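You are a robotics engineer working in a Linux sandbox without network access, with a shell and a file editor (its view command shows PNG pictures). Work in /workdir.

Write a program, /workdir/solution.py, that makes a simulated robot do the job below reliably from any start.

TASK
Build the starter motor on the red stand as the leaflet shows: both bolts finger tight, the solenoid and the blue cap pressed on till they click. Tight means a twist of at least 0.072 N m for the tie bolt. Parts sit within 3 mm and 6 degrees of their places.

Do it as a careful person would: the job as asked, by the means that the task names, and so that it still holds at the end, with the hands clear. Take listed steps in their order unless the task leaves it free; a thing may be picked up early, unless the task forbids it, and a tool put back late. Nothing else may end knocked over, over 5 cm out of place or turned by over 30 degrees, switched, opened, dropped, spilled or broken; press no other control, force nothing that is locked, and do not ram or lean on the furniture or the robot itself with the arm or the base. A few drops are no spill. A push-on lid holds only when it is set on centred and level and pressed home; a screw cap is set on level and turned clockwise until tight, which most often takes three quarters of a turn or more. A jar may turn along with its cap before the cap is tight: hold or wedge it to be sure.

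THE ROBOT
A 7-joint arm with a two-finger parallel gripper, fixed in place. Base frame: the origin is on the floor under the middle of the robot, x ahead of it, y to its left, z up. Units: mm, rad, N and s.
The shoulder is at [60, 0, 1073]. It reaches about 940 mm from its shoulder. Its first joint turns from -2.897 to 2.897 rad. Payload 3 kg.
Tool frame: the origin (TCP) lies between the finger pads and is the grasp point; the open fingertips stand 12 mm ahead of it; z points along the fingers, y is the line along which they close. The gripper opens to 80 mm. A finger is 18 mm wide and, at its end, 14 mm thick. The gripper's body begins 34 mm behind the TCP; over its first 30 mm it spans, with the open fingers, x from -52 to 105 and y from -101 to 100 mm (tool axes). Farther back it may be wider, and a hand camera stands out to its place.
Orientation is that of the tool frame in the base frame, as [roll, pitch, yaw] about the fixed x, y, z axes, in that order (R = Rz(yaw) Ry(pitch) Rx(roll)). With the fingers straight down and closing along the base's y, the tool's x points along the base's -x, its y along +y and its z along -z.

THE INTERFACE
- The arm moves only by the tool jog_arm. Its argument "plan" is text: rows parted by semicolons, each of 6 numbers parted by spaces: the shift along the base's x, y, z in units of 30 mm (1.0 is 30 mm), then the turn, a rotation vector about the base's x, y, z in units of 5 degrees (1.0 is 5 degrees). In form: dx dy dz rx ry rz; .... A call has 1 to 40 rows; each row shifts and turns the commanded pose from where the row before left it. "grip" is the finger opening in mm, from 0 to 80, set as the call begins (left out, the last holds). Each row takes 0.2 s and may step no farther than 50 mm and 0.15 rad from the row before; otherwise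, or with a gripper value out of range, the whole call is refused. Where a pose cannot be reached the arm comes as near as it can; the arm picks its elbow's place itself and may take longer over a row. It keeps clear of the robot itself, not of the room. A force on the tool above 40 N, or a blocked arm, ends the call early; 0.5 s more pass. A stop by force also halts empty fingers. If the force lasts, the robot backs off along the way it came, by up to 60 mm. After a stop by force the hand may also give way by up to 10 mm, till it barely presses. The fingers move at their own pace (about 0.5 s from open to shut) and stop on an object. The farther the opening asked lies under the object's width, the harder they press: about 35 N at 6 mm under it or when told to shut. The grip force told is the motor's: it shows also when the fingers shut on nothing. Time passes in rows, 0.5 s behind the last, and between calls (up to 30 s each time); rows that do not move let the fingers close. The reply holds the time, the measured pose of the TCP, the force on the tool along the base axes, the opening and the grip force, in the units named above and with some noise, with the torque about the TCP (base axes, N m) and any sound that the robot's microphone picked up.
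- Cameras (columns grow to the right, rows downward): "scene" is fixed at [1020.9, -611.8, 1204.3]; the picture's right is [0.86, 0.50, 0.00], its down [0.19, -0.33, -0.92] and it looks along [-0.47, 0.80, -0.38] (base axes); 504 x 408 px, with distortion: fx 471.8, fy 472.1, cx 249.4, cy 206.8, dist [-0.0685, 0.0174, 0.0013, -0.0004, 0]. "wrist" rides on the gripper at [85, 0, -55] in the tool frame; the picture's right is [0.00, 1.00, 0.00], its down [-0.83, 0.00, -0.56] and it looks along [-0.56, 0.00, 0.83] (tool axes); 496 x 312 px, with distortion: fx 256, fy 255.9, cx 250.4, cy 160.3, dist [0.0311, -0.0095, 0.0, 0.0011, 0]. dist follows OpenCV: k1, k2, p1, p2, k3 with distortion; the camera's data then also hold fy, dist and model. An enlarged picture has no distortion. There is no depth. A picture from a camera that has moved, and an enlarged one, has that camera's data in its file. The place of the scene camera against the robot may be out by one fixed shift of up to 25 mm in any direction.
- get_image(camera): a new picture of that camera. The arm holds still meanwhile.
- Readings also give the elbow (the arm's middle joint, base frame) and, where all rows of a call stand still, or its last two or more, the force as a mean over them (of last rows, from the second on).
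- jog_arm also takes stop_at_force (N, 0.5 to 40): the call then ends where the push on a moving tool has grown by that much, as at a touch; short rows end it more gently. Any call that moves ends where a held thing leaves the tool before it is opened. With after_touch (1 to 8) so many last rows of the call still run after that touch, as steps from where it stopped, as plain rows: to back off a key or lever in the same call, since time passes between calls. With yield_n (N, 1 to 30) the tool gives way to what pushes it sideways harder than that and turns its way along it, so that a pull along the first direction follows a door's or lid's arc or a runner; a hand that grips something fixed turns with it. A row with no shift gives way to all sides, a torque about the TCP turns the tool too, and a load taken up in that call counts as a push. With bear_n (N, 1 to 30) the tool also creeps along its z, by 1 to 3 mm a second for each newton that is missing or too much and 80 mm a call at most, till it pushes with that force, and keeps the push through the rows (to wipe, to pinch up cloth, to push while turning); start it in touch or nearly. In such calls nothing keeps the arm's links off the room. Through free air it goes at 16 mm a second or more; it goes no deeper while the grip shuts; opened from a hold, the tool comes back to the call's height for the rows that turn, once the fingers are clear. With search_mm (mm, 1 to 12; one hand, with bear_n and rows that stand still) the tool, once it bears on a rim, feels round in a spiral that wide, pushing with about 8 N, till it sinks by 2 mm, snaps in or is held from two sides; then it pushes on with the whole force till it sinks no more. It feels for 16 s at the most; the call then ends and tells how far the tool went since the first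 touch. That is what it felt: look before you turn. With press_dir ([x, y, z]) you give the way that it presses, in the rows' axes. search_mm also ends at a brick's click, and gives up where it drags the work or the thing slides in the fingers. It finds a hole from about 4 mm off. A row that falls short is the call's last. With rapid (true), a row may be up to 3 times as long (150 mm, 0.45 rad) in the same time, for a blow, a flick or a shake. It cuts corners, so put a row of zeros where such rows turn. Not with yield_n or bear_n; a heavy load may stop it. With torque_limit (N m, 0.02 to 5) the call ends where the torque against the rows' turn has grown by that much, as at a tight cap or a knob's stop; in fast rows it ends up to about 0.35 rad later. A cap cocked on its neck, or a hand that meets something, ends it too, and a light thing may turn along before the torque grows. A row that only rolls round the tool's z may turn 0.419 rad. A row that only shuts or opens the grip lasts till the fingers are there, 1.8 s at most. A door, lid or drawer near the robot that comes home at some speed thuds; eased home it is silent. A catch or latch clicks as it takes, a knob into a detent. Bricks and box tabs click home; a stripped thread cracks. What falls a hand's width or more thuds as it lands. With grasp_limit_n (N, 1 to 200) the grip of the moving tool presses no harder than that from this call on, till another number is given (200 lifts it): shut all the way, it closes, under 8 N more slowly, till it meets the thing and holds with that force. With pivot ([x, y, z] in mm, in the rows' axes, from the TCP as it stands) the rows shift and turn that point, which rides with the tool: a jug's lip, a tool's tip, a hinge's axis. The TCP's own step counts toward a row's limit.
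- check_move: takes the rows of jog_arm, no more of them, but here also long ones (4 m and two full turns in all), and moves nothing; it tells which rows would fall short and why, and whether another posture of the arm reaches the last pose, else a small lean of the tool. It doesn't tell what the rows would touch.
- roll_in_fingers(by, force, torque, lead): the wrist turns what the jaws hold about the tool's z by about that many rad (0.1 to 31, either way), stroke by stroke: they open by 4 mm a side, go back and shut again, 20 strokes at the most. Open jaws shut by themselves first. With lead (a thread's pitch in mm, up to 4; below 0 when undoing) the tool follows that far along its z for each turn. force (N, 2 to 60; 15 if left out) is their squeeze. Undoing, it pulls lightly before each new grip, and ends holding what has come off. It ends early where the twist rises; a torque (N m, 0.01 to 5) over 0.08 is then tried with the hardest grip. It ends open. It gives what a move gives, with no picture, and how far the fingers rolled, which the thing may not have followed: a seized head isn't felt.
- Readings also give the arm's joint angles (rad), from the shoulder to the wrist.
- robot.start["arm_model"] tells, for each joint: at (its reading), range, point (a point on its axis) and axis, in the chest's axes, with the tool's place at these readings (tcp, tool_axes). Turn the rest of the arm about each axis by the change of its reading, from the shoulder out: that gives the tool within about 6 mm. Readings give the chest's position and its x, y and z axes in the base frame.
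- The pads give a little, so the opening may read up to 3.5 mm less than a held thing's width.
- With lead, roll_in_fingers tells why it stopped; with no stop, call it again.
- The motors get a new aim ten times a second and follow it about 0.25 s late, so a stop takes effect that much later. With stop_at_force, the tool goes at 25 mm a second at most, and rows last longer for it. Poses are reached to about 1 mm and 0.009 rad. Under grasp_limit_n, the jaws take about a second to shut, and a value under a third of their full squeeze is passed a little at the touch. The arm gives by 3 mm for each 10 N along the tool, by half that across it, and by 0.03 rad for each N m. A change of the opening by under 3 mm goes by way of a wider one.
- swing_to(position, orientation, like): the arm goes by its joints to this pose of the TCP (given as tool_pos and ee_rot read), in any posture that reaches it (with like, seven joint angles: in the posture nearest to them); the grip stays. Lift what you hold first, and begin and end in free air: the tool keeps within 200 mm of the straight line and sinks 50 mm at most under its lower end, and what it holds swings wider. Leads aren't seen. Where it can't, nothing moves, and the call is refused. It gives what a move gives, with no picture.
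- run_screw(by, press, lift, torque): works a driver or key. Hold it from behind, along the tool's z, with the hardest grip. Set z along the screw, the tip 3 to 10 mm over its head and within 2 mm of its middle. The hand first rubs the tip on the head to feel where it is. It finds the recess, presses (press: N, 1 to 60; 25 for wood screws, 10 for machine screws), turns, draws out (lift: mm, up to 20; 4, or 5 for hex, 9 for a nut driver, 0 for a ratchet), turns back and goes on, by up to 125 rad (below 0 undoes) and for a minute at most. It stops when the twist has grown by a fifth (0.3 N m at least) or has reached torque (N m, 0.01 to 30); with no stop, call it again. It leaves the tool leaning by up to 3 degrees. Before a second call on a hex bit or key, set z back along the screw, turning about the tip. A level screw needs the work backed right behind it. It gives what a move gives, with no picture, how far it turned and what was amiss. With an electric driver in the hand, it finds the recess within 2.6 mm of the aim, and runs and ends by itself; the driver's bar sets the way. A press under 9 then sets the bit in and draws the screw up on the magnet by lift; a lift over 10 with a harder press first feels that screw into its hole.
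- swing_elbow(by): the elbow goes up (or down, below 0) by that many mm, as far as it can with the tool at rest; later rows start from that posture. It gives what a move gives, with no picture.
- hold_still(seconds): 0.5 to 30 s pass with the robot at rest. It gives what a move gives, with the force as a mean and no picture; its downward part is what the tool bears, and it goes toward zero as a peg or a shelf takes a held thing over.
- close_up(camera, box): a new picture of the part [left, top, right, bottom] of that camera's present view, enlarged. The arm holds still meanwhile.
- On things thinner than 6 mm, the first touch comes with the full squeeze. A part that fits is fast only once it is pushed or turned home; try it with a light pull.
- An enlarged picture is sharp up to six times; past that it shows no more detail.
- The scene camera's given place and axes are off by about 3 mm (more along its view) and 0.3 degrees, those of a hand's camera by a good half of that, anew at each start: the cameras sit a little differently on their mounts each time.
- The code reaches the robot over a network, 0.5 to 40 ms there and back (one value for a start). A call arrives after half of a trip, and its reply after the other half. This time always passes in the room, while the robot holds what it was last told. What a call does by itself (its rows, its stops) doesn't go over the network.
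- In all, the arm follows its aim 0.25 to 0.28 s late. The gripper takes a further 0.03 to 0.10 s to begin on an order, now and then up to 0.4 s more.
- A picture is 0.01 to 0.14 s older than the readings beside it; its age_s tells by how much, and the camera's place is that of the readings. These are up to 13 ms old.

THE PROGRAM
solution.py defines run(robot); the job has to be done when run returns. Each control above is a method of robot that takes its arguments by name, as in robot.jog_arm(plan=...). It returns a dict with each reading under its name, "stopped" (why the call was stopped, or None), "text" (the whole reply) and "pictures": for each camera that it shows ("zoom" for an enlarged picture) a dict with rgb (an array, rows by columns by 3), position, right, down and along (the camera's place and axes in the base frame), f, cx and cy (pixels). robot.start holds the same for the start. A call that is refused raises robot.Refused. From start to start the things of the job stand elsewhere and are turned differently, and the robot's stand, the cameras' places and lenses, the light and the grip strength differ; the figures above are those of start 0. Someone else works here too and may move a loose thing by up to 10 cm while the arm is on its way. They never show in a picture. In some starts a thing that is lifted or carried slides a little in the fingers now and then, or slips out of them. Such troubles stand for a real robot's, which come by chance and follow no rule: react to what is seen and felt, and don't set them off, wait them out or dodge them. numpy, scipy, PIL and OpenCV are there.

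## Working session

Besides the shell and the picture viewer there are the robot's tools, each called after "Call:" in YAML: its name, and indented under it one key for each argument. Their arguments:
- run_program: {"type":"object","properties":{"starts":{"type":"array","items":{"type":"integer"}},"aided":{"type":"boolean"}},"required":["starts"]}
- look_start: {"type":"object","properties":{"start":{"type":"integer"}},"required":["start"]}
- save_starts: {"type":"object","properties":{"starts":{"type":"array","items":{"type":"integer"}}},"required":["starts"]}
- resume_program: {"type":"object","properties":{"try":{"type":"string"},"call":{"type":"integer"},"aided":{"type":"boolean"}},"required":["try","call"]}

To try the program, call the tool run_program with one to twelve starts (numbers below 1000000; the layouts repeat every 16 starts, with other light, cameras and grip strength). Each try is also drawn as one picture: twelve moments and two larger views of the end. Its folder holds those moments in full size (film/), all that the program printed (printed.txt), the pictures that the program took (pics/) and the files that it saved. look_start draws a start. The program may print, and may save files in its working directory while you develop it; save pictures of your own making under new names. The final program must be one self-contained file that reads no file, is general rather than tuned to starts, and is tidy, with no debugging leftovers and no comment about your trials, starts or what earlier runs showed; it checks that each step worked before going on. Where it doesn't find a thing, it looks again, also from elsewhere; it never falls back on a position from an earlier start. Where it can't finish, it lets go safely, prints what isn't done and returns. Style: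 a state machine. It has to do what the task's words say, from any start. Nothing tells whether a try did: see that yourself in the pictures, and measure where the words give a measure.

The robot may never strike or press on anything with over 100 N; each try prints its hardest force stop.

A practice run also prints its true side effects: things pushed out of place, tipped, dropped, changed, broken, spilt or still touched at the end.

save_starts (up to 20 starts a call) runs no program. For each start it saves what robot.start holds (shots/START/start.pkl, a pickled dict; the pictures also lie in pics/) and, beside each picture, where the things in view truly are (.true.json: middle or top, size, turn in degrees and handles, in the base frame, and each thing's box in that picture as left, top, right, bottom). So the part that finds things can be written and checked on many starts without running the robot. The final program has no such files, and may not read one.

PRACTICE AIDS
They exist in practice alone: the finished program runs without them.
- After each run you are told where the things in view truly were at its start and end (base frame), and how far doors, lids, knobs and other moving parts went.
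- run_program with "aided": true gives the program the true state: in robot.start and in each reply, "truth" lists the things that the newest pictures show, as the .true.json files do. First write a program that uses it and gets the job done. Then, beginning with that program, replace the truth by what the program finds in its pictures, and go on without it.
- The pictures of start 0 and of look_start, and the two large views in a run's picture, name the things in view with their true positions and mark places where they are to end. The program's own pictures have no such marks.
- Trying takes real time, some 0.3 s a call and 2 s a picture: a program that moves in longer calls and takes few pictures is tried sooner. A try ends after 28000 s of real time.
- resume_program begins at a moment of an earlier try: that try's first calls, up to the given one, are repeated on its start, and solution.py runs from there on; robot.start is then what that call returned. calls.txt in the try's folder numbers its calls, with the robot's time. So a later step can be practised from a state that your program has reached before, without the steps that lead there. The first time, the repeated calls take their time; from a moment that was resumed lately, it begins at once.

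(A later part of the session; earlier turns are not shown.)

```bash
cd /workdir; cat src/c_vision.py
```

```text
# ---------------------------------------------------------------------------- pictures

def sample(image, pixels):
    flat = pixels.reshape(-1, 2).astype(np.float32)
    padded = np.vstack([flat, np.zeros((1024 - len(flat) % 1024, 2), np.float32)])
    values = cv2.remap(image, padded.reshape(-1, 1024, 2), None, cv2.INTER_LINEAR,
                       borderMode=cv2.BORDER_REPLICATE)
    return values.reshape(len(padded), -1)[:len(flat)].reshape(pixels.shape[:-1] + image.shape[2:])


def peaks(image, count, apart):
    """The values and pixels of an image's highest peaks."""
    image, found = image.copy(), []
    for _ in range(count):
        _, value, _, pixel = cv2.minMaxLoc(image)
        found.append((value, pixel))
        cv2.circle(image, pixel, apart, -1, -1)
    return found


def edge_field(tones):
    """Per pixel: the edge's strength (0 to 1) times the cos and sin of twice its normal's angle."""
    gx = cv2.Sobel(tones, cv2.CV_32F, 1, 0, scale=1 / 8)
    gy = cv2.Sobel(tones, cv2.CV_32F, 0, 1, scale=1 / 8)
    mean = np.full(3, 1 / 3, np.float32)
    cos, sin = (gx * gx - gy * gy) @ mean, (2 * gx * gy) @ mean
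    return np.dstack([cos, sin]) / (np.hypot(cos, sin)[..., None] + 0.02 ** 2)


def doubled(directions):
    """The cos and sin of twice the angles of these unit vectors."""
    x, y = np.moveaxis(directions, -1, 0)
    return np.stack([x * x - y * y, 2 * x * y], -1)


COMPASS = circle(1, 0)[::2, :2].T   # eight directions of an edge, doubled


class Picture:
    """An enlarged picture with its camera's pose; mount corrects that pose."""

    def __init__(self, data, mount=np.eye(4), screens=()):
        self.rgb, self.f = data['rgb'], data['f']
        self.middle = np.array([data['cx'], data['cy']])
        self.told = shift(*data['position'])
        axes = np.column_stack([data['right'], data['down'], data['along']])
        self.told[:3, :3] = Rotation.from_matrix(axes).as_matrix()
        self.pose = self.told @ mount
        self.screens = list(screens)

    @property
    def eye(self):
        return self.pose[:3, 3]

    def pixels(self, in_camera):
        return self.middle + self.f * in_camera[..., :2] / np.maximum(in_camera[..., 2:], 1)

    def project(self, points):
        return self.pixels(apply(inv(self.pose), points))

    def on_level(self, pixels, z):
        """Where the pixels' rays meet the level plane at height z."""
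        flat = (np.asarray(pixels, float) - self.middle) / self.f
        rays = flat @ self.pose[:3, :2].T + self.pose[:3, 2]
        return self.eye + rays * (z - self.eye[2]) / np.minimum(rays[..., 2:], -0.05)

    def holds(self, pixels, margin=3):
        limit = np.array(self.rgb.shape[1::-1]) - 1 - margin
        return ((pixels > margin) & (pixels < limit)).all(-1)

    @property
    def scale(self):
        """Pixels per mm on the bench."""
        return self.f / (self.eye[2] - BENCH_HEIGHT)

    def scale_at(self, points):
        return self.f / np.maximum((points - self.eye) @ self.pose[:3, 2], 1)

    @cached_property
    def tones(self):
        """Logarithmic colours, in which an edge is as plain in the shade as in the light."""
        return np.log(cv2.GaussianBlur(self.rgb.astype(np.float32), (0, 0), 0.9) + 25)

    @cached_property
    def edges(self):
        return edge_field(self.tones)

    @property
    def hues(self):
        """Per pixel: how much redder than green it is, and how much greener than blue."""
        return self.tones[..., :2] - self.tones[..., 1:]

    def mask(self, shapes):
        """The pixels that show the convex hulls of these sets of points."""
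        mask = np.zeros(self.rgb.shape[:2], np.uint8)
        for points in shapes:
            if (self.scale_at(points) < self.f).all():
                cv2.fillConvexPoly(mask, cv2.convexHull(self.project(points).astype(np.int32)), 1)
        return mask

    def keep_new_edges(self, earlier, level, known):
        """Wipes out the edges that an earlier picture from here shows too, and those of known shapes."""
        pixels = np.dstack(np.indices(self.rgb.shape[:2])[::-1])
        there = earlier.project(self.on_level(pixels, level))
        new, old = (np.sqrt(strength / (1 - strength))
                    for strength in (norm(self.edges, axis=2), sample(norm(earlier.edges, axis=2), there)))
        old[(self.mask(known) > 0) | ~earlier.holds(there)] = 100
        gain = new - cv2.dilate(old, np.ones((5, 5)))
        self.edges = self.edges * np.clip(1.5 * gain - 0.4, 0, 1)[..., None]

    def wipe_known_edges(self):
        """Wipes out the edges of the things that are known to be in view."""
        known = np.zeros((*self.rgb.shape[:2], 8), np.uint8)
        for solids, pose in self.screens:
            _, pixels, normals = self.outline(solids, pose, 1)
            columns, rows = pixels.round().astype(int).T
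            known[rows, columns] |= doubled(normals) @ COMPASS > 0.6
        known = cv2.dilate(known, np.ones((3 + 2 * int(self.scale),) * 2))
        self.edges = self.edges * (1 - np.take_along_axis(known, (self.edges @ COMPASS).argmax(2)[..., None], 2))

    def outline(self, solids, pose, gap, whole=False):
        """The points of a thing's edges, their pixels and normals; if whole, also those out of sight."""
        back = inv(pose)
        screens = [(others, back @ where) for others, where in self.screens if not whole]
        points, directions = outline(solids, apply(back, self.eye), gap, screens)
        pixels = self.project(apply(pose, points))
        along = self.project(apply(pose, points + 0.1 * directions)) - pixels
        lengths = norm(along, axis=1) + 1e-9
        normals = along[:, ::-1] * (1, -1) / lengths[:, None]
        shares = lengths / (0.1 * self.scale_at(apply(pose, points)).max(initial=0.1))
        keep = (np.diff(np.floor(np.cumsum(shares)), prepend=0) > 0) & (self.holds(pixels) | whole)
        return points[keep], pixels[keep], normals[keep]

    def agreement(self, pixels, normals, blur=0):
        """How well the picture's edges run across the normals at these pixels (-1 to 1)."""
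        edges = cv2.GaussianBlur(self.edges, (0, 0), blur) if blur else self.edges
        return (sample(edges, pixels) * doubled(normals)).sum(-1)

    def nearest_edges(self, pixels, normals, reach):
        """The way along each normal to the likeliest edge (pixels), and that edge's weight."""
        steps = np.arange(-np.ceil(reach) - 2.5, np.ceil(reach) + 3)
        tones = sample(self.tones, pixels[:, None] + normals[:, None] * steps[:, None])
        slope = np.sqrt((np.diff(tones, axis=1) ** 2).mean(2))
        before, here, after = slope[:, :-2], slope[:, 1:-1], slope[:, 2:]
        offsets = steps[1:-2] + 0.5
        merit = np.sqrt(here) * ((here >= before) & (here > after)) * np.exp(-(offsets / reach) ** 2)
        best = np.arange(len(pixels)), merit.argmax(1)
        before, here, after = before[best], here[best], after[best]
        fraction = 0.5 * (after - before) / np.maximum(2 * here - before - after, 1e-6)
        weights = here ** 2 / (here ** 2 + 0.025 ** 2) * (merit[best] > 0)
        return offsets[best[1]] + np.clip(fraction, -1, 1), weights


def edge_equations(picture, solids, pose, reach, gap):
    """Normal equations for the twist of a thing, in its own frame, that lays it on the edges."""
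    points, pixels, normals = picture.outline(solids, pose, gap)
    if len(points) < 10:
        return np.zeros((6, 6)), np.zeros(6)
    scale = picture.scale_at(apply(pose, points)).mean()
    reach = max(reach * scale, 1.2)
    offsets, weights = picture.nearest_edges(pixels, normals, reach)
    weights = weights / (1 + (offsets / (0.7 * reach)) ** 2) ** 2
    nudges = np.diag([1e-2] * 3 + [1e-4] * 3)
    rates = np.column_stack([
        ((picture.project(apply(pose @ twist(nudge), points)) - pixels) * normals).sum(1) / nudge.sum()
        for nudge in nudges])
    return rates.T @ (rates * weights[:, None]) / 20, rates.T @ (offsets * weights) / 20


def fit(pictures, solids, pose, freedom, gap=0.8, reaches=(1.2, 0.8, 0.5, 0.35, 0.25), about=None):
    """Refines a pose. freedom: how far it may be off, as a twist in the frame about, or its own."""
    stiffness = 1 / (np.array(freedom, float) ** 2 + 1e-12)
    link = np.eye(6) if about is None else twist_map(inv(pose) @ about)
    moved = np.zeros(6)
    for reach in reaches:
        a, b = map(sum, zip(*(edge_equations(picture, solids, pose, reach, gap) for picture in pictures)))
        step = np.linalg.solve(link.T @ a @ link + np.diag(stiffness), link.T @ b - stiffness * moved)
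        moved += step
        pose = pose @ twist(link @ step)
    return pose


def likeness(pictures, solids, pose, gap=0.8):
    """The share of a thing's outline that the pictures show at this pose."""
    marks = np.concatenate([p.agreement(*p.outline(solids, pose, gap)[1:]) for p in pictures])
    return marks.sum() / (len(marks) + 10)


def least_likeness(pictures, solids, pose):
    """The likeness of the edges in the direction that shows worst, which no straight edge can feign."""
    shares, counts = [], []
    for picture in pictures:
        _, pixels, normals = picture.outline(solids, pose, 0.8)
        lacking = max(0.4 * len(picture.outline(solids, pose, 0.8, whole=True)[0]) - len(pixels), 10)
        shown = normals.T * picture.agreement(pixels, normals) @ normals
        shares.append(linalg.eigvalsh(shown, normals.T @ normals + lacking / 2 * np.eye(2))[0])
        counts.append(len(pixels) + 10)
    return np.average(shares, weights=counts)


LEVEL = np.eye(3)[:2]


def best_shift(pictures, solids, pose, span, axes=LEVEL, gap=1.5):
    """The best pose on a grid of shifts along two axes, and before it its score."""
    steps = np.linspace(-span, span, max(21, int(span)) if span > 3 else 9 if span else 1)
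    shifts = np.array(list(itertools.product(steps, steps))) @ axes
    total, count = np.zeros(len(shifts)), 10
    for picture in pictures:
        points, _, normals = picture.outline(solids, pose, gap)
        blur = picture.scale_at(pose[:3, 3]) * span / len(steps)
        pixels = picture.project(apply(pose, points) + shifts[:, None])
        total, count = total + picture.agreement(pixels, normals, blur).sum(1), count + len(points)
    return total.max() / count, shift(*shifts[total.argmax()]) @ pose


def best_of(scored):
    return max(scored, key=lambda option: option[0])


def search(pictures, solids, pose, span, yaws=(0,), axes=LEVEL, gap=1.5):
    """The best pose on a grid of shifts and of turns about the thing's own axis."""
    return best_of(best_shift(pictures, solids, pose @ turn('z', yaw), span, axes, gap) for yaw in yaws)[1]


def find_near(pictures, kind, pose, span, gap=0.8):
    """The part of this kind that stands within span of the pose, however it is turned."""
    yaws = kind.yaws
    angular = kind.period and not kind.keyed and gap < 1
    body = kind.solids[:1] if kind.keyed else kind.solids[:2]
    pose = search(pictures, body, pose, span, yaws[::2] if angular else (0,), gap=2 * gap)
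    if span > 5:
        pose = search(pictures, body, pose, span / 5, gap=2 * gap)
    if kind.keyed or angular:
        pose = search(pictures[:2], kind.solids, pose, 0.6 * (gap < 1), yaws[::1 + (gap > 1)], gap=3 * gap)
    pose = fit(pictures, kind.solids, pose, (2, 2, 0, 0, 0, kind.spin), gap, (0.7, 0.4, 0.25))
    return Thing(kind, pose, likeness(pictures, kind.solids, pose, gap))


def refit(pictures, kind, pose, span=1.6):
    """The part of this kind that stands about as the pose says."""
    yaws = np.arange(-12, 13, 2) if kind.keyed else kind.yaws
    part = Thing(kind, search(pictures, kind.solids, pose, span, yaws))
    lean = 0.01 * (kind is not BOLT_HEAD)
    part.pose = fit(pictures, kind.solids, part.pose, (1, 1, 1, lean, lean, kind.spin), about=part.neck)
    part.score = likeness(pictures, kind.solids, part.pose)
    return part


def likeliest(things):
    return max(things, key=lambda thing: thing.score)


class Matcher:
    """Tells how well a picture shows an outline, to within some slack, at many places at once."""
    BORDER = 120

    def __init__(self, picture, slack):
        self.picture, self.slack, self.cell = picture, slack, picture.scale * slack / 1.5
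        shown = np.maximum(2 * picture.edges @ COMPASS - norm(picture.edges, axis=2, keepdims=True), 0) ** 2
        shown = cv2.dilate(shown.astype(np.float32), np.ones((round(1.5 * self.cell) | 1,) * 2))
        shown = cv2.resize(cv2.GaussianBlur(shown, (0, 0), 0.7 * self.cell), None, fx=1 / self.cell, fy=1 / self.cell)
        self.size = np.array(shown.shape[1::-1])
        self.shown = np.pad(np.moveaxis(shown, 2, 0), [(0,), (self.BORDER,), (self.BORDER,)])

    def scores(self, solids, attitudes, places):
        """For each attitude of the solids: their scores at all the places."""
        picture, centre = self.picture, places.mean(0)
        cells = np.clip((picture.project(places) + 0.5) / self.cell - 0.5, -20, self.size + 20)
        first = np.floor(cells.min(0)).astype(int)
        windows = sliding_window_view(self.shown, (cells - first).max(0).astype(int)[::-1] + 2, (1, 2))
        for attitude in attitudes:
            _, pixels, normals = picture.outline(solids, shift(*centre) @ attitude, max(self.slack, 1.2), whole=True)
            corners = ((pixels - picture.project(centre)) / self.cell).round().astype(int) + first + self.BORDER
            columns, rows = np.clip(corners, 0, np.array(windows.shape[2:0:-1]) - 1).T
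            total = windows[(doubled(normals) @ COMPASS).argmax(1), rows, columns].sum(0)
            yield sample(total, cells - first) / (len(rows) + 1)


def leanings(most, step):
    """Turns that lean an upright axis by up to so much, all round."""
    for lean in np.linspace(0, most, 2 * round(most / 2 / step) + 1):
        for yaw in np.linspace(0, 360, max(1, round(360 * np.sin(np.radians(lean)) / step)), False):
            yield turn('z', yaw) @ turn('y', lean)


def cube(centre, span, gap):
    return centre + np.mgrid[-span:span:gap, -span:span:gap, -span:span:gap].reshape(3, -1).T


def best_matches(matchers, kind, turns, places):
    """For each turn of a part: the part with its middle at the place that suits best. The best come first."""
    attitudes = [turned @ shift(z=-kind.height / 2) for turned in turns]
    body, found = kind.solids[:1] if kind.keyed else kind.solids, []
    for attitude, *scores in zip(attitudes, *(matcher.scores(body, attitudes, places) for matcher in matchers)):
        found.append(Thing(kind, shift(*places[sum(scores).argmax()]) @ attitude, sum(scores).max()))
    return sorted(found, key=lambda thing: -thing.score)


def find_fallen(pictures, kind, places, possible):
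    """The likeliest poses of a part that has its middle near one of the places, however it lies or leans."""
    step, rough, fine = np.clip(700 / kind.size, 9, 20), [], []
    matchers = [Matcher(picture, kind.slack) for picture in pictures]
    for thing in best_matches(matchers, kind, leanings(90 if kind.reversible else 180, step), places):
        if len(rough) < 10 and possible(thing) and not any(
                norm(thing.middle - other.middle) < kind.size / 8 and lean_of(inv(other.pose) @ thing.pose) < 1.8 * step
                for other in rough):
            rough.append(thing)
    matchers = [Matcher(picture, kind.slack / 3) for picture in pictures]
    for thing in rough:
        turns = [shift(*-thing.pose[:3, 3]) @ thing.pose @ turned for turned in leanings(1.1 * step, step / 3.3)]
        near = cube(thing.middle, 1.7 * kind.slack, kind.slack / 4)
        fine += itertools.islice(filter(possible, best_matches(matchers, kind, turns, near)), 1)
    swing = min(0.15, 8 / kind.height)
    for thing in sorted(fine, key=lambda thing: -thing.score)[:4]:
        pose = search(pictures, kind.solids, thing.pose, 1.5, kind.yaws, gap=2)
        pose = fit(pictures, kind.solids, pose, (3, 3, 3, swing, swing, 2 * kind.spin), 1.2,
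                   about=pose @ shift(z=kind.height / 2))
        yield Thing(kind, pose, least_likeness(pictures, kind.solids, pose))


def brass_spots(pictures, bench_hue):
    """Places at which two of the pictures show brass, no larger than a bolt's head."""
    rays = []
    for picture in pictures:
        brass = np.clip((picture.hues - bench_hue) @ (-0.5, 1), 0, 0.4)
        size = 3.5 * picture.scale
        spots = cv2.GaussianBlur(brass, (0, 0), size) - 1.5 * cv2.GaussianBlur(brass, (0, 0), 3 * size)
        rays.append([(picture.eye, unit(picture.on_level(pixel, 0) - picture.eye))
                     for value, pixel in peaks(spots, 4, int(4 * size)) if value > 0.02])
    for first, second in itertools.combinations(rays, 2):
        for (eye, ray), (other_eye, other_ray) in itertools.product(first, second):
            near, far = np.linalg.lstsq(np.c_[ray, -other_ray], other_eye - eye, rcond=None)[0]
            ends = eye + near * ray, other_eye + far * other_ray
            if norm(ends[0] - ends[1]) < 6 and ends[0][2] > BENCH_HEIGHT - 10:
                yield np.mean(ends, 0)


def bolt_at(pictures, head, relief):
    """The bolt whose head is at this place, whichever way it points."""
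    yaws, leans = np.radians(np.mgrid[0:360:1.5, 0:170:1.5])
    axes = np.dstack([np.cos(yaws) * np.sin(leans), np.sin(yaws) * np.sin(leans), np.cos(leans)])
    shafts, scores = head - axes[:, :, None] * np.arange(12, 142, 8)[:, None], 0
    for picture in pictures:
        pixels = picture.project(shafts)
        normals = unit(pixels[:, :, -1:] - pixels[:, :, :1])[..., ::-1] * (1, -1)
        aside = normals * picture.scale_at(shafts)[..., None] * BOLT.solids[2].radius
        for side in (pixels - aside, pixels + aside):
            scores = scores + (picture.agreement(side, normals, picture.scale_at(head)) * picture.holds(side)).mean(2)
    borne = (relief.gap(shafts, 0).min(2) < 12) & (shafts[:, :, -1, 2] > relief.floor - 3)
    found = []
    for _, (lean, yaw) in peaks((scores + 1) * borne, 4, 3):
        frame = shift(*head) @ turn('z', 1.5 * yaw) @ turn('y', 1.5 * lean)
        pose = search(pictures, BOLT.solids, frame @ shift(z=-141), 1.5, BOLT.yaws[::3])
        pose = fit(pictures, BOLT.solids, pose, (1, 1, 1, 0.02, 0.02, 0.1), 1.2, (1.5, 1, 0.7, 0.4), frame)
        found.append(Thing(BOLT, pose, likeness(pictures, BOLT.solids, pose)))
    return likeliest(found)


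def find_in_hand(pictures, part, hand):
    """The pose of a part in the fingers, in which it may have spun, slid down, swung or cocked."""
    kind, up, across = part.kind, np.array([0.0, 0.0, 1.0]), hand[:3, 1]
    yaws = np.arange(-12, 13, 3) if kind.period and kind is not CAN else (0,)
    if kind is BOLT:
        yaws = np.arange(-30, 30, 6)
    spin = 0.03 * bool(kind.period)
    pose = search(pictures, kind.solids, shift(z=-5) @ part.pose, 7, yaws, np.array([up, 0.2 * across]))
    pose = fit(pictures, kind.solids, pose, (0.5, 0.5, 0.5, 0.01, 0.01, spin), about=shift(*hand[:3, 3]))
    found = [(likeness(pictures, kind.solids, pose), pose)]
    if found[0][0] < 0.42 or norm((pose - part.pose)[:3, 3]) > 3:
        moves = [shift(z=-slid) @ hand @ turn('y', tilt)
                 for tilt in np.arange(-60, 60, min(4, 150 / kind.height)) for slid in (2, 19)]
        moves += [hand @ turn('x', roll) for roll in np.arange(-13.5, 14, 1.5) if kind is not BOLT]
        axes = np.array([up, 0.6 * np.cross(across, up)])
        guesses = [best_shift(pictures, kind.solids, move @ inv(hand) @ part.pose, 9, axes) for move in moves]
        for _, pose in heapq.nlargest(4, guesses, key=itemgetter(0)):
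            pose = search(pictures, kind.solids, pose, 0, yaws)
            pose = fit(pictures, kind.solids, pose, (1, 1, 1, 0.02, 0.04, 0.02), about=hand)
            doubt = 0.05 + 0.006 * min(lean_of(inv(part.pose) @ pose), 30)
            found.append((likeness(pictures, kind.solids, pose) - doubt, pose))
    return best_of(found)[1]


def find_tip(pictures, held):
    """The pose of a bolt in the hand, swung about the pads till its shaft ends where the pictures show it to."""
    pads, shaft = shift(z=PAD_MIDDLE), BOLT.solids[2:]

    def shown(pose):
        return sum((picture.agreement(*picture.outline(shaft, pose, 0.3)[1:], 1) - 0.2).sum() for picture in pictures)

    for axis, span, step in (('x', 1, 0.03), ('y', 7, 0.08)):
        held = max((pads @ turn(axis, tilt) @ inv(pads) @ held for tilt in np.arange(-span, span, step)), key=shown)
    return held


def twist_map(pose):
    """The matrix that carries a small twist from a frame into the frame that pose is given in."""
    axes, origin = pose[:3, :3], pose[:3, 3]
    return np.block([[axes, np.cross(origin, axes.T).T], [np.zeros((3, 3)), axes]])


def fit_mount(pictures, solids, pose):
    """Fits an upright thing together with the way in which the camera sits on the hand."""
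    stiffness = 1 / np.array([20, 20, 20, 1e-6, 1e-6, 0.1, 3, 3, 3, 0.005, 0.005, 0.005]) ** 2
    moved = np.zeros(12)
    for span in (10, 3, 0, 0, 0):
        matrix, vector = np.diag(stiffness), -stiffness * moved
        for picture in pictures:
            own = pose
            if span:
                own = search([picture], solids, pose, span, axes=picture.pose[:3, :2].T, gap=3)
                own = fit([picture], solids, own, (3, 3, 3, 0, 0, 0.03), 2, (1.2, 0.7, 0.4))
            a, b = edge_equations(picture, solids, own, 0.3, 1.2)
            apart = inv(pose) @ own
            b = b + a @ np.r_[apart[:3, 3], rotation_between(np.eye(4), apart)]
            link = np.hstack([np.eye(6), -twist_map(inv(pose) @ picture.pose)])
            matrix, vector = matrix + link.T @ a @ link, vector + link.T @ b
        step = np.linalg.solve(matrix, vector)
        moved += step
        pose = pose @ twist(step[:6])
        for picture in pictures:
            picture.pose = picture.pose @ twist(step[6:])
    return pose, inv(pictures[0].told) @ pictures[0].pose


class Chart:
    """A level grid of 1 mm cells on which pictures are laid."""

    def __init__(self, frame, x_range, y_range):
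        self.frame = frame @ shift(x_range[0], y_range[0])
        self.size = np.array([np.ptp(x_range), np.ptp(y_range)])

    def lay(self, picture, image):
        """The image as it falls on the grid: the patch, its valid cells and its first cell."""
        height, width = image.shape[:2]
        corners = np.array([(0, 0), (width, 0), (width, height), (0, height)], float)
        cells = apply(inv(self.frame), picture.on_level(corners, self.frame[2, 3]))[:, :2]
        low, high = (np.clip(v, -150, self.size + 150).astype(int) for v in (cells.min(0), cells.max(0)))
        lens = np.array([[picture.f, 0, picture.middle[0]], [0, picture.f, picture.middle[1]], [0, 0, 1]])
        warp = lens @ (inv(picture.pose) @ self.frame @ shift(*low))[:3, [0, 1, 3]]
        patch, valid = (cv2.warpPerspective(source, warp, tuple(np.maximum(high - low, 8)), borderMode=border,
                                            flags=cv2.INTER_LINEAR | cv2.WARP_INVERSE_MAP)
                        for source, border in ((image, cv2.BORDER_REPLICATE),
                                               (np.ones((height, width), np.float32), cv2.BORDER_CONSTANT)))
        return patch, valid, low

    def paste(self, patch, first, scale=1.0):
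        return cv2.warpAffine(patch, np.c_[np.eye(2) * scale, first], tuple(self.size))

    def circle_scores(self, pictures, circle_sets):
        """For each set of circles (radius, height): how plainly it shows around each cell."""
        sums = np.zeros((len(circle_sets), 2, *self.size[::-1]), np.float32)
        for picture in pictures:
            tones, valid, low = self.lay(picture, picture.tones)
            edges = edge_field(tones) * valid[..., None]
            eye = apply(inv(self.frame), picture.eye)
            for (total, seen), circles in zip(sums, circle_sets):
                for radius, height in circles:
                    scale = 1 - height / eye[2]
                    half = int(radius / scale) + 3
                    spots = np.arange(-half, half + 1) + 1j * np.arange(-half, half + 1)[:, None]
                    ring = np.exp(-(abs(spots) - radius / scale) ** 2)
                    ring = ring / ring.sum() * np.exp(2j * np.angle(spots))
                    score = cv2.filter2D(edges[..., 0], -1, ring.real) + cv2.filter2D(edges[..., 1], -1, ring.imag)
                    weight = cv2.blur(valid, ring.shape, borderType=cv2.BORDER_CONSTANT) ** 4
                    first = eye[:2] + (low - eye[:2]) * scale
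                    total += self.paste(score * weight, first, scale)
                    seen += self.paste(weight, first, scale)
        return [total / (seen + 0.3 * len(circles)) for (total, seen), circles in zip(sums, circle_sets)]

    def peaks(self, score, count, apart=14):
        """The poses of the highest peaks, with their scores."""
        return [(value, self.frame @ shift(*cell)) for value, cell in peaks(score, count, apart)]


def red_patches(picture):
    """Places within reach, at the stand's height, where the picture shows red; the largest first."""
    redness = picture.hues @ (1, -1.2)
    mask = (redness > np.median(redness) + 0.25).astype(np.uint8)
    _, _, stats, middles = cv2.connectedComponentsWithStats(cv2.morphologyEx(mask, cv2.MORPH_CLOSE, np.ones((5, 5))))
    places = picture.on_level(middles[1:], BENCH_HEIGHT + 35)
    areas = stats[1:, cv2.CC_STAT_AREA] / picture.scale_at(places) ** 2
    return [places[i] for i in np.argsort(-areas)
            if 2000 < areas[i] < 35000 and 300 < norm((places[i] - SHOULDER)[:2]) < 820]
```

```bash
cd /workdir; cat src/d_arm.py src/e_bench.py
```

```text
# ---------------------------------------------------------------------------- the arm

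SHOULDER = np.array([60.0, 0.0, 1073.0])
FINGERS_DOWN = np.diag([-1.0, 1.0, -1.0, 1.0])
CAMERA_PLACE = np.array([85.0, 0.0, -55.0])
CAMERA_SQUINT = 34.3    # between the fingers and the hand camera's axis
SETTLING_ROWS = 3
PAD_MIDDLE = 3          # ahead of the TCP


def attitude(heading, tilt=0.0):
    """The hand with its camera facing the heading and its fingers tilted that way from plumb."""
    return turn('z', heading) @ turn('y', -tilt) @ FINGERS_DOWN


def bearing_of(point):
    return np.degrees(np.arctan2(point[1] - SHOULDER[1], point[0] - SHOULDER[0]))


def coordinates(hand):
    """The hand's place, its lean as a level rotation vector, and its heading.

    The heading is counted so that the last joint's stop is never crossed.
    """
    x, y, z = hand[:3, 2]
    lean = np.array([y, -x, 0]) * np.arctan2(np.hypot(x, y), -z) / (np.hypot(x, y) + 1e-12)
    middle = bearing_of(hand[:3, 3]) + 45
    heading = yaw_of(twist(np.r_[0, 0, 0, -lean]) @ hand @ FINGERS_DOWN)
    return np.r_[hand[:3, 3], np.degrees(lean[:2]), middle + wrap(heading - middle)]


def hand_at(place):
    return twist(np.r_[place[:3], np.radians(place[3:5]), 0]) @ attitude(place[5])


def heading_of(hand):
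    return coordinates(hand)[5]


def posture(hand):
    """The likeliest posture of the arm at this pose of the hand.

    Returns the frame of the wrist joint (x up the forearm, y to its left), and the room
    that is left to the nearest limit, in mm or degrees; below 0 the pose is out of reach.
    """
    across, along = hand[:3, 1], hand[:3, 2]
    last = bearing_of(hand[:3, 3]) - heading_of(hand) + np.arange(-90, 91, 3)
    left = np.outer(np.cos(np.radians(last)), across) + np.outer(np.sin(np.radians(last)), hand[:3, 0])
    offset = np.cross(left, along)
    wrist = apply(hand, (0, 0, -207)) + 88 * offset
    span, home = norm(SHOULDER - wrist, axis=1), unit(SHOULDER - wrist)
    up = unit((0, 0, 1) - home * home[:, 2:])
    side = np.cross(home, up)
    angle = np.arccos(np.clip((span ** 2 + 393 ** 2 - 327 ** 2) / (2 * span * 393), -1, 1)) + 0.21
    on_home, on_up, on_side = ((left * axis).sum(1) for axis in (home, up, side))
    sine = -on_home / np.tan(angle) / np.hypot(on_up, on_side)
    swivel = np.arcsin(np.clip(sine, -1, 1)) - np.arctan2(on_up, on_side)
    elbow = up * np.cos(swivel)[:, None] + side * np.sin(swivel)[:, None]
    forearm = home * np.cos(angle)[:, None] + elbow * np.sin(angle)[:, None]
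    roll = np.degrees(np.arccos(np.clip((np.cross(home, elbow) * left).sum(1), -1, 1)))
    bend = np.degrees(np.arctan2((forearm * offset).sum(1), -forearm @ along))
    room = np.min([716 - span, span - 230, 50 - abs(np.degrees(swivel)), 140 - roll, bend + 26, 170 - bend,
                   last + 198, 108 - last, 100 * (1 - abs(sine))], 0)
    best = np.argmin(20 * np.degrees(swivel) ** 2 + roll ** 2 + 1000 * np.maximum(3 - room, 0))
    frame = shift(*wrist[best])
    frame[:3, :3] = np.column_stack([forearm[best], left[best], np.cross(forearm[best], left[best])])
    return frame, room[best]


def reach_left(hand):
    return posture(hand)[1]


def finger_boxes(opening):
    inner = opening / 2
    return [box(-half, half, inner + near, inner + far, back, front, yaw)
            for half, near, far, back, front in ((9, 0, 14.5, -7, 12), (10.5, 7, 21, -16, -7),
                                                 (10.5, 12, 27, -34, -16))
            for yaw in (0, 180)]


def rows_along(corners, step):
    """Poses along the lines through the corners, eased at both ends if the steps are long."""
    places = np.array([coordinates(corner) for corner in corners])
    ways = np.diff(places, axis=0)
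    rows = np.maximum(norm(ways[:, :3], axis=1) / step, (norm(ways[:, 3:5], axis=1) + abs(ways[:, 5])) / 6.5)
    marks = np.r_[0, np.cumsum(rows + 1e-6)]
    count = int(marks[-1]) + 1
    speeds = np.r_[0.3, 0.7, np.ones(count - 1), 0.7, 0.3] if step > 10 and count > 1 else np.ones(count)
    return [hand_at(place) for place in interp1d(marks / marks[-1], places, axis=0)(
        np.minimum(np.cumsum(speeds) / speeds.sum(), 1))]


def stepped(pose, row):
    """The pose after a shift along the base axes and a turn about them."""
    result = twist(row) @ pose
    result[:3, 3] = pose[:3, 3] + row[:3]
    return result


def row_between(start, end):
    return np.r_[end[:3, 3] - start[:3, 3], rotation_between(start, end)]


def nearest_on_path(poses, pose):
    between = [stepped(start, share * row_between(start, end))
               for start, end in itertools.pairwise(poses) for share in np.linspace(0, 1, 11)]
    return min(between, key=lambda other: norm(row_between(other, pose) * (1, 1, 1, 50, 50, 50)))


class Arm:
    """Moves the hand. It keeps track of the pose aimed at, which the arm meets only roughly."""

    def __init__(self, robot):
        self.robot = robot
        self.aim, self.samples, self.sounds = None, 0, ''
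        self.note(robot.hold_still(seconds=0.5), disturbed=True)

    def note(self, reply, path=(), disturbed=False):
        self.reply = reply
        roll, pitch, yaw = np.degrees(reply['ee_rot'])
        self.pose = shift(*reply['tool_pos']) @ turn('z', yaw) @ turn('y', pitch) @ turn('x', roll)
        self.force = np.array(reply['ft_force'])
        self.opening, self.joints = reply['gripper_width'], np.degrees(reply['joint angles'])
        self.sounds += f' {reply.get("heard") or ""}'.rstrip()
        self.stopped = reply['stopped']
        if path and not self.stopped and norm((self.pose - self.aim)[:3, 3]) > 15:
            self.stopped = 'the hand did not get there'
        if self.stopped and "row's line" in reply['text'] and path:
            self.aim = nearest_on_path(path, self.pose)
        elif disturbed or self.stopped:
            self.aim, self.samples = self.pose.copy(), int(norm(self.force) < 3)
        elif norm(self.force) < 5:
            self.samples = min(self.samples + 1, 12)
            self.aim = stepped(self.aim, row_between(self.aim, self.pose) / self.samples)
        return self.stopped

    def follow(self, poses, **options):
        """Runs through the poses, a row each. Returns why it stopped early, if it did."""
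        for first in range(0, len(poses), 40):
            path = [self.aim, *poses[first:first + 40]]
            rows = [row_between(*pair) / np.repeat((30, np.radians(5)), 3) for pair in itertools.pairwise(path)]
            plan = '; '.join(' '.join(f'{value:.5f}' for value in row) for row in rows)
            self.aim = path[-1]
            if self.note(self.robot.jog_arm(plan=plan, **options), path):
                break
        return self.stopped

    def move(self, *goals, step=35.0, **options):
        legs = [rows_along(ends, step) for ends in itertools.pairwise((self.aim, *goals))]
        return self.follow(sum(legs, []) + [goals[-1]] * SETTLING_ROWS, **options)

    def align(self, goal, within=0.55):
        """Goes to a near goal and corrects what the readings show to be missing sideways."""
        for _ in range(4):
            if self.move(goal):
                break
            miss = self.pose[:2, 3] - goal[:2, 3]
            if norm(miss) < within:
                break
            self.aim = shift(*(0.6 * miss)) @ goal
        return self.stopped

    def rise(self, by, step=35.0, **options):
        return self.move(shift(z=by) @ self.aim, step=step, **options)

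    def grip(self, opening, **options):
        self.follow([self.aim] * 2, grip=float(np.clip(opening, 0, 80)), **options)

    def roll_to(self, angle):
        """Rolls the hand till the last joint is at this angle."""
        way = angle - self.joints[6]
        self.follow([self.aim @ turn('z', part) for part in np.linspace(0, way, 2 + int(abs(way) / 8))])

    def raise_elbow(self):
        """Brings the elbow back over the arm, if it has strayed to one side."""
        side = unit(np.cross(posture(self.pose)[0][:3, 3] - SHOULDER, (0, 0, 1)))
        if abs((self.reply['elbow'] - SHOULDER) @ side) > 40:
            self.note(self.robot.swing_elbow(by=200), disturbed=True)

    def is_twisted(self):
        return lean_of(self.pose) > 140 and (abs(self.joints[2]) > 75 or abs(self.joints[4]) > 100)

    def straighten(self, goal):
        """Swings to the goal in a plain posture. The hand has to be well clear of everything."""
        plain = np.radians([bearing_of(goal[:3, 3]), 0, 0, 130, 0, 50, 0])
        orientation = Rotation.from_matrix(goal[:3, :3]).as_euler('xyz')
        self.note(self.robot.swing_to(position=goal[:3, 3].tolist(), orientation=orientation.tolist(),
                                      like=plain.tolist()), disturbed=True)


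class HandCamera:
    def __init__(self, robot, arm):
        self.robot, self.arm = robot, arm
        self.whole = Picture(robot.get_image(camera='wrist')['pictures']['wrist'])
        self.on_hand = inv(arm.pose) @ self.whole.told
        self.mount = np.eye(4)

    def shoot(self, points, most=6.0):
        """An enlarged picture that just holds the points, as far as they are in view."""
        size = np.array(self.whole.rgb.shape[1::-1], float)
        in_camera = apply(inv(self.arm.pose @ self.on_hand @ self.mount), np.reshape(points, (-1, 3)))
        pixels = np.clip(self.whole.pixels(in_camera), 0, size)
        most = min(most, 8 * max(in_camera[:, 2].mean(), 50) / self.whole.f)
        extent = size * np.clip((np.ptp(pixels, axis=0) / size).max() * 1.03, 1 / most, 0.98)
        corner = np.clip((pixels.min(0) + pixels.max(0) - extent) / 2, 0, size - extent)
        reply = self.robot.close_up(camera='wrist', box=[round(v) for v in (*corner, *(corner + extent))])
        fingers = (finger_boxes(self.arm.opening), self.arm.pose)
        return Picture(reply['pictures']['zoom'], self.mount, [fingers])


def viewpoint(target, heading, slant, distance, off_axis=8):
    """The hand's pose from which the camera sees the target at this slant from plumb."""
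    hand = attitude(heading, slant + off_axis - CAMERA_SQUINT)
    eye = np.asarray(target) - attitude(heading, slant)[:3, 2] * distance
    return shift(*(eye - apply(hand, CAMERA_PLACE))) @ hand


# ---------------------------------------------------------------------------- the bench

def box_points(solids, gap):
    """Points on the faces of boxes."""
    found = []
    for solid in solids:
        low, high = np.r_[solid.corners.min(0), solid.foot], np.r_[solid.corners.max(0), solid.top]
        grid = np.array(list(itertools.product(
            *(np.linspace(a, b, int((b - a) / gap) + 2) for a, b in zip(low, high)))))
        found.append(grid[((grid == low) | (grid == high)).any(1)])
    return np.vstack(found)


class Relief:
    """The heights of the things on the bench, once for each margin that is to be kept from them."""
    MARGINS = (0, 2, 4, 7, 12, 20, 32, 50)

    def __init__(self, chart, clutter, hulls):
        self.floor, self.back, self.size = chart.frame[2, 3], inv(chart.frame), chart.size
        heights = clutter.copy()
        for hull in sorted((apply(self.back, hull) for hull in hulls), key=lambda hull: hull[:, 2].max()):
            cv2.fillConvexPoly(heights, cv2.convexHull(hull[:, :2].round().astype(np.int32)), int(hull[:, 2].max()))
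        self.layers = np.zeros((*heights.shape, len(self.MARGINS)), np.int16)
        for index, growth in enumerate(np.diff(self.MARGINS, prepend=0)):
            heights = cv2.dilate(heights, cv2.getStructuringElement(cv2.MORPH_ELLIPSE, (2 * growth + 1,) * 2))
            self.layers[..., index] = heights + self.MARGINS[index] * (heights > 0)

    def gaps(self, points):
        """For each point and margin: how far the point could sink."""
        local = apply(self.back, points)
        cells = np.clip(local[..., :2] + 0.5, 0, self.size - 1).astype(int)
        return local[..., 2:] - self.layers[cells[..., 1], cells[..., 0]]

    def gap(self, points, margin):
        return self.gaps(points)[..., self.MARGINS.index(margin)]

    def height_at(self, points, margin=0):
        """How high above the bench the things under the points reach."""
        return points[..., 2] - self.floor - self.gap(points, margin)

    def nearness(self, points, least, wanted):
        """The cost of the points' keeping less than the wanted margin; infinite under the least."""
        kept = max(itertools.compress(self.MARGINS, self.gaps(points).min(0) > 0.6), default=-1)
        return np.inf if kept < least else 10 * max(1 - kept / wanted, 0) ** 2


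class Bench:
    """What is known of the bench and the things on it."""
    X_RANGE, Y_RANGE = (-560, 660), (-260, 400)     # the part that is searched, in the stand's frame

    def __init__(self, stand):
        self.stand, self.block, self.wood = stand, None, None
        self.chart = Chart(stand, self.X_RANGE, self.Y_RANGE)
        self.clutter = np.zeros(self.chart.size[::-1], np.uint8)    # heights, on the chart
        self.loose, self.fitted = [], []

    @property
    def height(self):
        return self.stand[2, 3]

    @property
    def things(self):
        return self.loose + self.fitted

    @property
    def hue(self):
        return -np.diff(self.wood)

    def fixtures(self):
        found = [([*STAND, STAND_FOOT, *STAND_SCREWS], self.stand)]
        return found if self.block is None else [*found, (BLOCK, self.block)]

    def solids_near(self, point, distance, but=None):
        """What stands around a point, but for the thing at a pose, as (solids, pose)."""
        things = [(t.kind.solids, t.pose) for t in self.things if t.pose is not but]
        near = [([s for s in solids if s.distance(apply(inv(pose), point)) < distance], pose)
                for solids, pose in self.fixtures() + things]
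        return [(solids, pose) for solids, pose in near if solids]

    def floors_at(self, point):
        """The heights of the surfaces on which a thing may stand there, the highest first."""
        found = [self.height]
        for solid, pose in ((STAND_FOOT, self.stand), (STAND[-1], self.stand), (BLOCK[0], self.block)):
            if pose is not None and solid.distance(np.r_[apply(inv(pose), point)[:2], solid.top - 1]) < 0:
                found.append(self.height + solid.top)
        return found[::-1]

    def relief(self, *without):
        hulls = [apply(pose, hull) for solids, pose in self.fixtures() for solid in solids for hull in solid.hulls()]
        hulls += [hull for thing in self.things if thing not in without for hull in thing.hulls()]
        return Relief(self.chart, self.clutter, hulls)

    def is_tight_for(self, hand):
        """Whether the arm, at this pose of the hand, is near things whose place or its own is in doubt."""
        return (Relief(self.chart, self.clutter, []).gap(arm_points(hand), 32).min() < 0
                or self.relief().gap(apply(posture(hand)[0], FOREARM_POINTS), 50).min() < 30)

    def hovering(self, thing):
        """How far a thing's lowest point is above the floor under it."""
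        lowest = min(thing.skin(), key=lambda point: point[2])
        return lowest[2] - next((floor for floor in self.floors_at(lowest) if floor < thing.middle[2]), self.height)

    def bears(self, relief, thing):
        """Whether a thing can be at rest like this: it is no known one, and neither floats nor pierces the floor."""
        if any(other.kind is thing.kind and norm(other.middle - thing.middle) < 8 for other in self.things):
            return False
        holes = np.vstack([self.stand[:3, 3], apply(self.block, [(0, 0, 0), (*SPARE_HOLE, 0)])])
        in_hole = lean_of(thing.pose) < 20 and norm((holes - thing.pose[:3, 3])[:, :2], axis=1).min() < 10
        return relief.gap(thing.skin(), 4).min() < 3 and (in_hole or self.hovering(thing) > -6)

    def set_down(self, pictures, thing):
        """The pose of a thing laid flat on the floor under it, if the pictures bear that out."""
        solids, middle, axis = thing.kind.solids, shift(*thing.middle), thing.pose[:3, 2]
        miss = min((lean_of(rest) - lean_of(thing.pose) for rest in thing.kind.rests), key=abs)
        righting = twist(np.r_[0, 0, 0, np.radians(miss) * unit(np.cross((0, 0, 1), axis))])
        flat = Thing(thing.kind, middle @ righting @ inv(middle) @ thing.pose)
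        pose = fit(pictures, solids, shift(z=-self.hovering(flat)) @ flat.pose, (2, 2, 0, 0, 0, 0.03), about=middle)
        return pose if likeness(pictures, solids, pose) > 0.8 * likeness(pictures, solids, thing.pose) else thing.pose

    def crowding(self, relief, point):
        """How hemmed in a place is: the mean height of its horizon, and more where it is far out."""
        radii = np.arange(15, 220, 8)
        around = np.array([circle(radius, 0) for radius in radii]) + (*point[:2], self.height)
        horizon = np.degrees(np.arctan2(-relief.gap(around, 7), radii[:, None])).max(0).mean()
        beyond = max(norm((point - SHOULDER)[:2]) - 700, 0) / 8 + max(-170 - apply(inv(self.stand), point)[1], 0)
        return horizon + beyond

    def free_spots(self, thing, count):
        """Places on the bare bench, within easy reach, at which a thing can be put down."""
        bare = self.relief().layers[..., 0] == 0
        room = cv2.distanceTransform(bare.astype(np.uint8), cv2.DIST_L2, 5)
        places = apply(self.chart.frame, np.dstack([*np.indices(bare.shape)[::-1], 0 * bare]))
        reach = norm((places - SHOULDER)[..., :2], axis=2)
        allowed = (380 < reach) & (reach < 660) & (apply(inv(self.stand), places)[..., 1] > -170)
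        way = norm(places - thing.pose[:3, 3], axis=2) + norm(places - self.stand[:3, 3], axis=2)
        merit = np.minimum(room, 80) * allowed / (1 + way / 1500)
        return [pose[:3, 3] for _, pose in self.chart.peaks(merit, count, 70)]

    def hue_fits(self, pictures, thing):
        body = thing.kind.solids[0]
        points = np.vstack([circle(0.85 * r, z) for r, z in body.section if r > body.radius / 2])
        hues = [np.median(sample(p.hues, p.project(apply(thing.pose, points))), 0) for p in pictures]
        allowed = 0.14 + 0.2 * norm(thing.kind.hue) ** 2
        return min(norm(hue - self.hue - thing.kind.hue) for hue in hues) < allowed

    def views_of(self, pictures, thing):
        """The pictures that hold the thing, the nearest first."""
        views = [p for p in pictures if p.holds(p.project(thing.middle), 10)]
        return sorted(views, key=lambda p: norm(p.eye - thing.middle))

    def has_room_for(self, thing):
        taken = [(other.middle, other.kind.solids[0].radius) for other in self.loose]
        taken += [(apply(self.stand, (*solid.at, 0)), solid.radius) for solid in STAND[:-1]]
        return all(norm((thing.middle - place)[:2]) > 0.7 * (radius + thing.kind.solids[0].radius)
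                   for place, radius in taken)

    def find_block(self, pictures):
        """Finds the wooden block by the armature that stands in it."""
        circles = [(r, z + ARMATURE.rests_at) for r, z in ARMATURE.marks]
        score, = self.chart.circle_scores(pictures, [circles])
        for _, pose in self.chart.peaks(score, 6):
            views = self.views_of(pictures, Thing(ARMATURE, pose @ shift(45, -35)))[:3]
            if views:
                pose = search(views, BLOCK, pose, 5, np.arange(-12, 13, 2), gap=4)
                pose = fit(views, BLOCK, pose, (3, 3, 0, 0, 0, 0.03), 3, (2, 1.2, 0.8))
                if likeness(views, BLOCK, pose, 3) > 0.4:
                    self.block = pose
                    self.loose += [Thing(ARMATURE, pose @ shift(z=ARMATURE.rests_at)),
                                   *(Thing(BOLT, pose @ shift(x, 0, BOLT.rests_at)) for x in BOLT_HOLES)]
                    return

    def find_things(self, pictures, wanted):
        """Adds those of the wanted parts (a list of kinds) that stand in the pictures."""
        kinds = [kind for kind in KINDS if kind in wanted]
        scores = self.chart.circle_scores(pictures, [[(r, z + k.rests_at) for r, z in k.marks] for k in kinds])
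        leads = [(value, kind, pose) for kind, score in zip(kinds, scores)
                 for value, pose in self.chart.peaks(score, 40) if value > 0.17]
        wanted, doubtful = list(wanted), []

        def admit(thing, least):
            if thing.score > least and thing.kind in wanted and self.has_room_for(thing):
                wanted.remove(thing.kind)
                self.loose.append(thing)

        for _, kind, pose in sorted(leads, key=lambda lead: -lead[0]):
            pose[2, 3] = self.height + kind.rests_at if kind.rests_at else self.floors_at(pose[:3, 3])[0]
            guess = Thing(kind, pose)
            views = self.views_of(pictures, guess)[:3]
            if (views and kind in wanted and sum(thing.kind is kind for thing in doubtful) < 9
                    and self.has_room_for(guess) and self.hue_fits(views, guess)):
                doubtful.append(find_near(views, kind, pose, 4, 1.5))
                admit(doubtful[-1], 0.62)
        for thing in sorted(doubtful, key=lambda thing: -thing.score):
            admit(thing, 0.28)

    def find_changes(self, pictures, earlier_pictures, kind):
        """Leads to a lost part: the places at which the pictures show something new of its size."""
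        relief, total, count = self.relief(), 0, 0.5
        places = apply(self.stand, np.mgrid[slice(*self.X_RANGE, 5), -235:330:5, 5:260:10].reshape(3, -1).T)
        places = places[(relief.gap(places, 0) > 0) & (relief.gap(places, 4) < kind.size / 2)]
        places = places[Relief(self.chart, self.clutter, []).height_at(places) < 30]
        things = [hull for thing in self.things for hull in thing.hulls()]
        for picture, earlier in zip(pictures, earlier_pictures):
            (fingers, hand), blur = picture.screens[0], picture.scale * kind.size / 4
            fingers = [apply(hand, finger.hulls()[0] * (1.2, 0.92, 1.1)) for finger in fingers]
            picture.keep_new_edges(earlier, self.height, things + fingers)
            news = cv2.GaussianBlur(norm(picture.edges, axis=2), (0, 0), blur)
            if kind is not BOLT:    # a lone straight edge counts for little
                news -= 0.7 * norm(cv2.GaussianBlur(picture.edges, (0, 0), blur), axis=2)
            pixels = picture.project(places)
            total, count = total + blur * sample(news, pixels) * picture.holds(pixels), count + picture.holds(pixels)
        scores = total / count
        for _ in range(3):
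            place = places[scores.argmax()]
            yield Thing(kind, shift(*place) @ shift(z=-kind.height / 2), scores.max())
            scores[norm((places - place)[:, :2], axis=1) < 25 + kind.size / 2] = 0

    def find_stray(self, pictures, kind, centre, span):
        """The likeliest part of this kind, not known yet, that the pictures show around a place."""
        relief = self.relief()
        if kind is BOLT:
            heads = [head for head in brass_spots(pictures, self.hue) if not self.solids_near(head, 1)]
            found = [bolt_at(pictures, head, relief) for head in heads[:6]]
        else:
            places = cube(centre, span, 0.8 * kind.slack)
            margin = next(margin for margin in relief.MARGINS if margin > kind.size / 4)
            borne = (relief.gap(places, margin) < kind.size / 2) & (places[:, 2] > self.height)
            found = find_fallen(pictures, kind, np.vstack([places[borne], centre]), partial(self.bears, relief))
        stray = likeliest([Thing(kind, shift(*centre)), *found])
        if kind.reversible and lean_of(stray.pose) > 90:
            stray.pose = stray.pose @ shift(z=kind.height) @ turn('x', 180)
        return stray

    def find_clutter(self, pictures):
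        """Takes whatever else covers the back of the bench for an obstacle.

        The pale leaflet leans back; the dark toolbox rises straight from its foot.
        """
        votes = 0
        for picture in pictures:
            shapes = [thing.bounds(5) for thing in self.loose]
            shapes += [apply(pose, box_points([s], 500)) for solids, pose in picture.screens
                       for s in solids if isinstance(s, Prism)]
            wooden = norm(cv2.blur(picture.hues, (5, 5)) - self.hue, axis=2) < 0.09
            light = picture.tones[..., 2] > self.wood[2] - 0.15
            layers = np.dstack([wooden, ~wooden, ~wooden & light]) * (1 - picture.mask(shapes)[..., None])
            patch, valid, first = self.chart.lay(picture, np.dstack([layers, picture.tones[..., 0]]))
            patch[..., 3] *= patch[..., :2].sum(2)
            votes = votes + self.chart.paste(patch * valid[..., None], first)
        bare, covered, pale, tones = np.moveaxis(votes, 2, 0)
        mask = (covered > 3 * bare + 0.5).astype(np.uint8)
        mask[:100 - self.Y_RANGE[0]] = 0
        mask = cv2.morphologyEx(mask, cv2.MORPH_OPEN, np.ones((11, 11)))
        depth = cv2.morphologyEx(np.maximum.accumulate(mask), cv2.MORPH_CLOSE, np.ones((1, 121))).cumsum(0)
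        upright = np.convolve((mask * (depth < 20) * (covered - 3 * pale)).sum(0), np.ones(41), 'same') > 0
        upright &= depth.any(0)
        self.clutter = np.minimum(LEAFLET_SLOPE * depth, 255).astype(np.uint8)
        if upright.any():
            first = int(np.median((depth[:, upright] > 0).argmax(0))) - 40
            shades = np.median((tones / (bare + covered + 1e-6))[first:first + 50, upright], 1)
            darkening = shades[:-8] - shades[8:]
            foot = first + 8 + (darkening >= min(0.25, darkening.max())).argmax()
            self.clutter[:, upright] = 0
            self.clutter[foot:, ndimage.maximum_filter(upright, 21)] = TOOLBOX_HEIGHT
```

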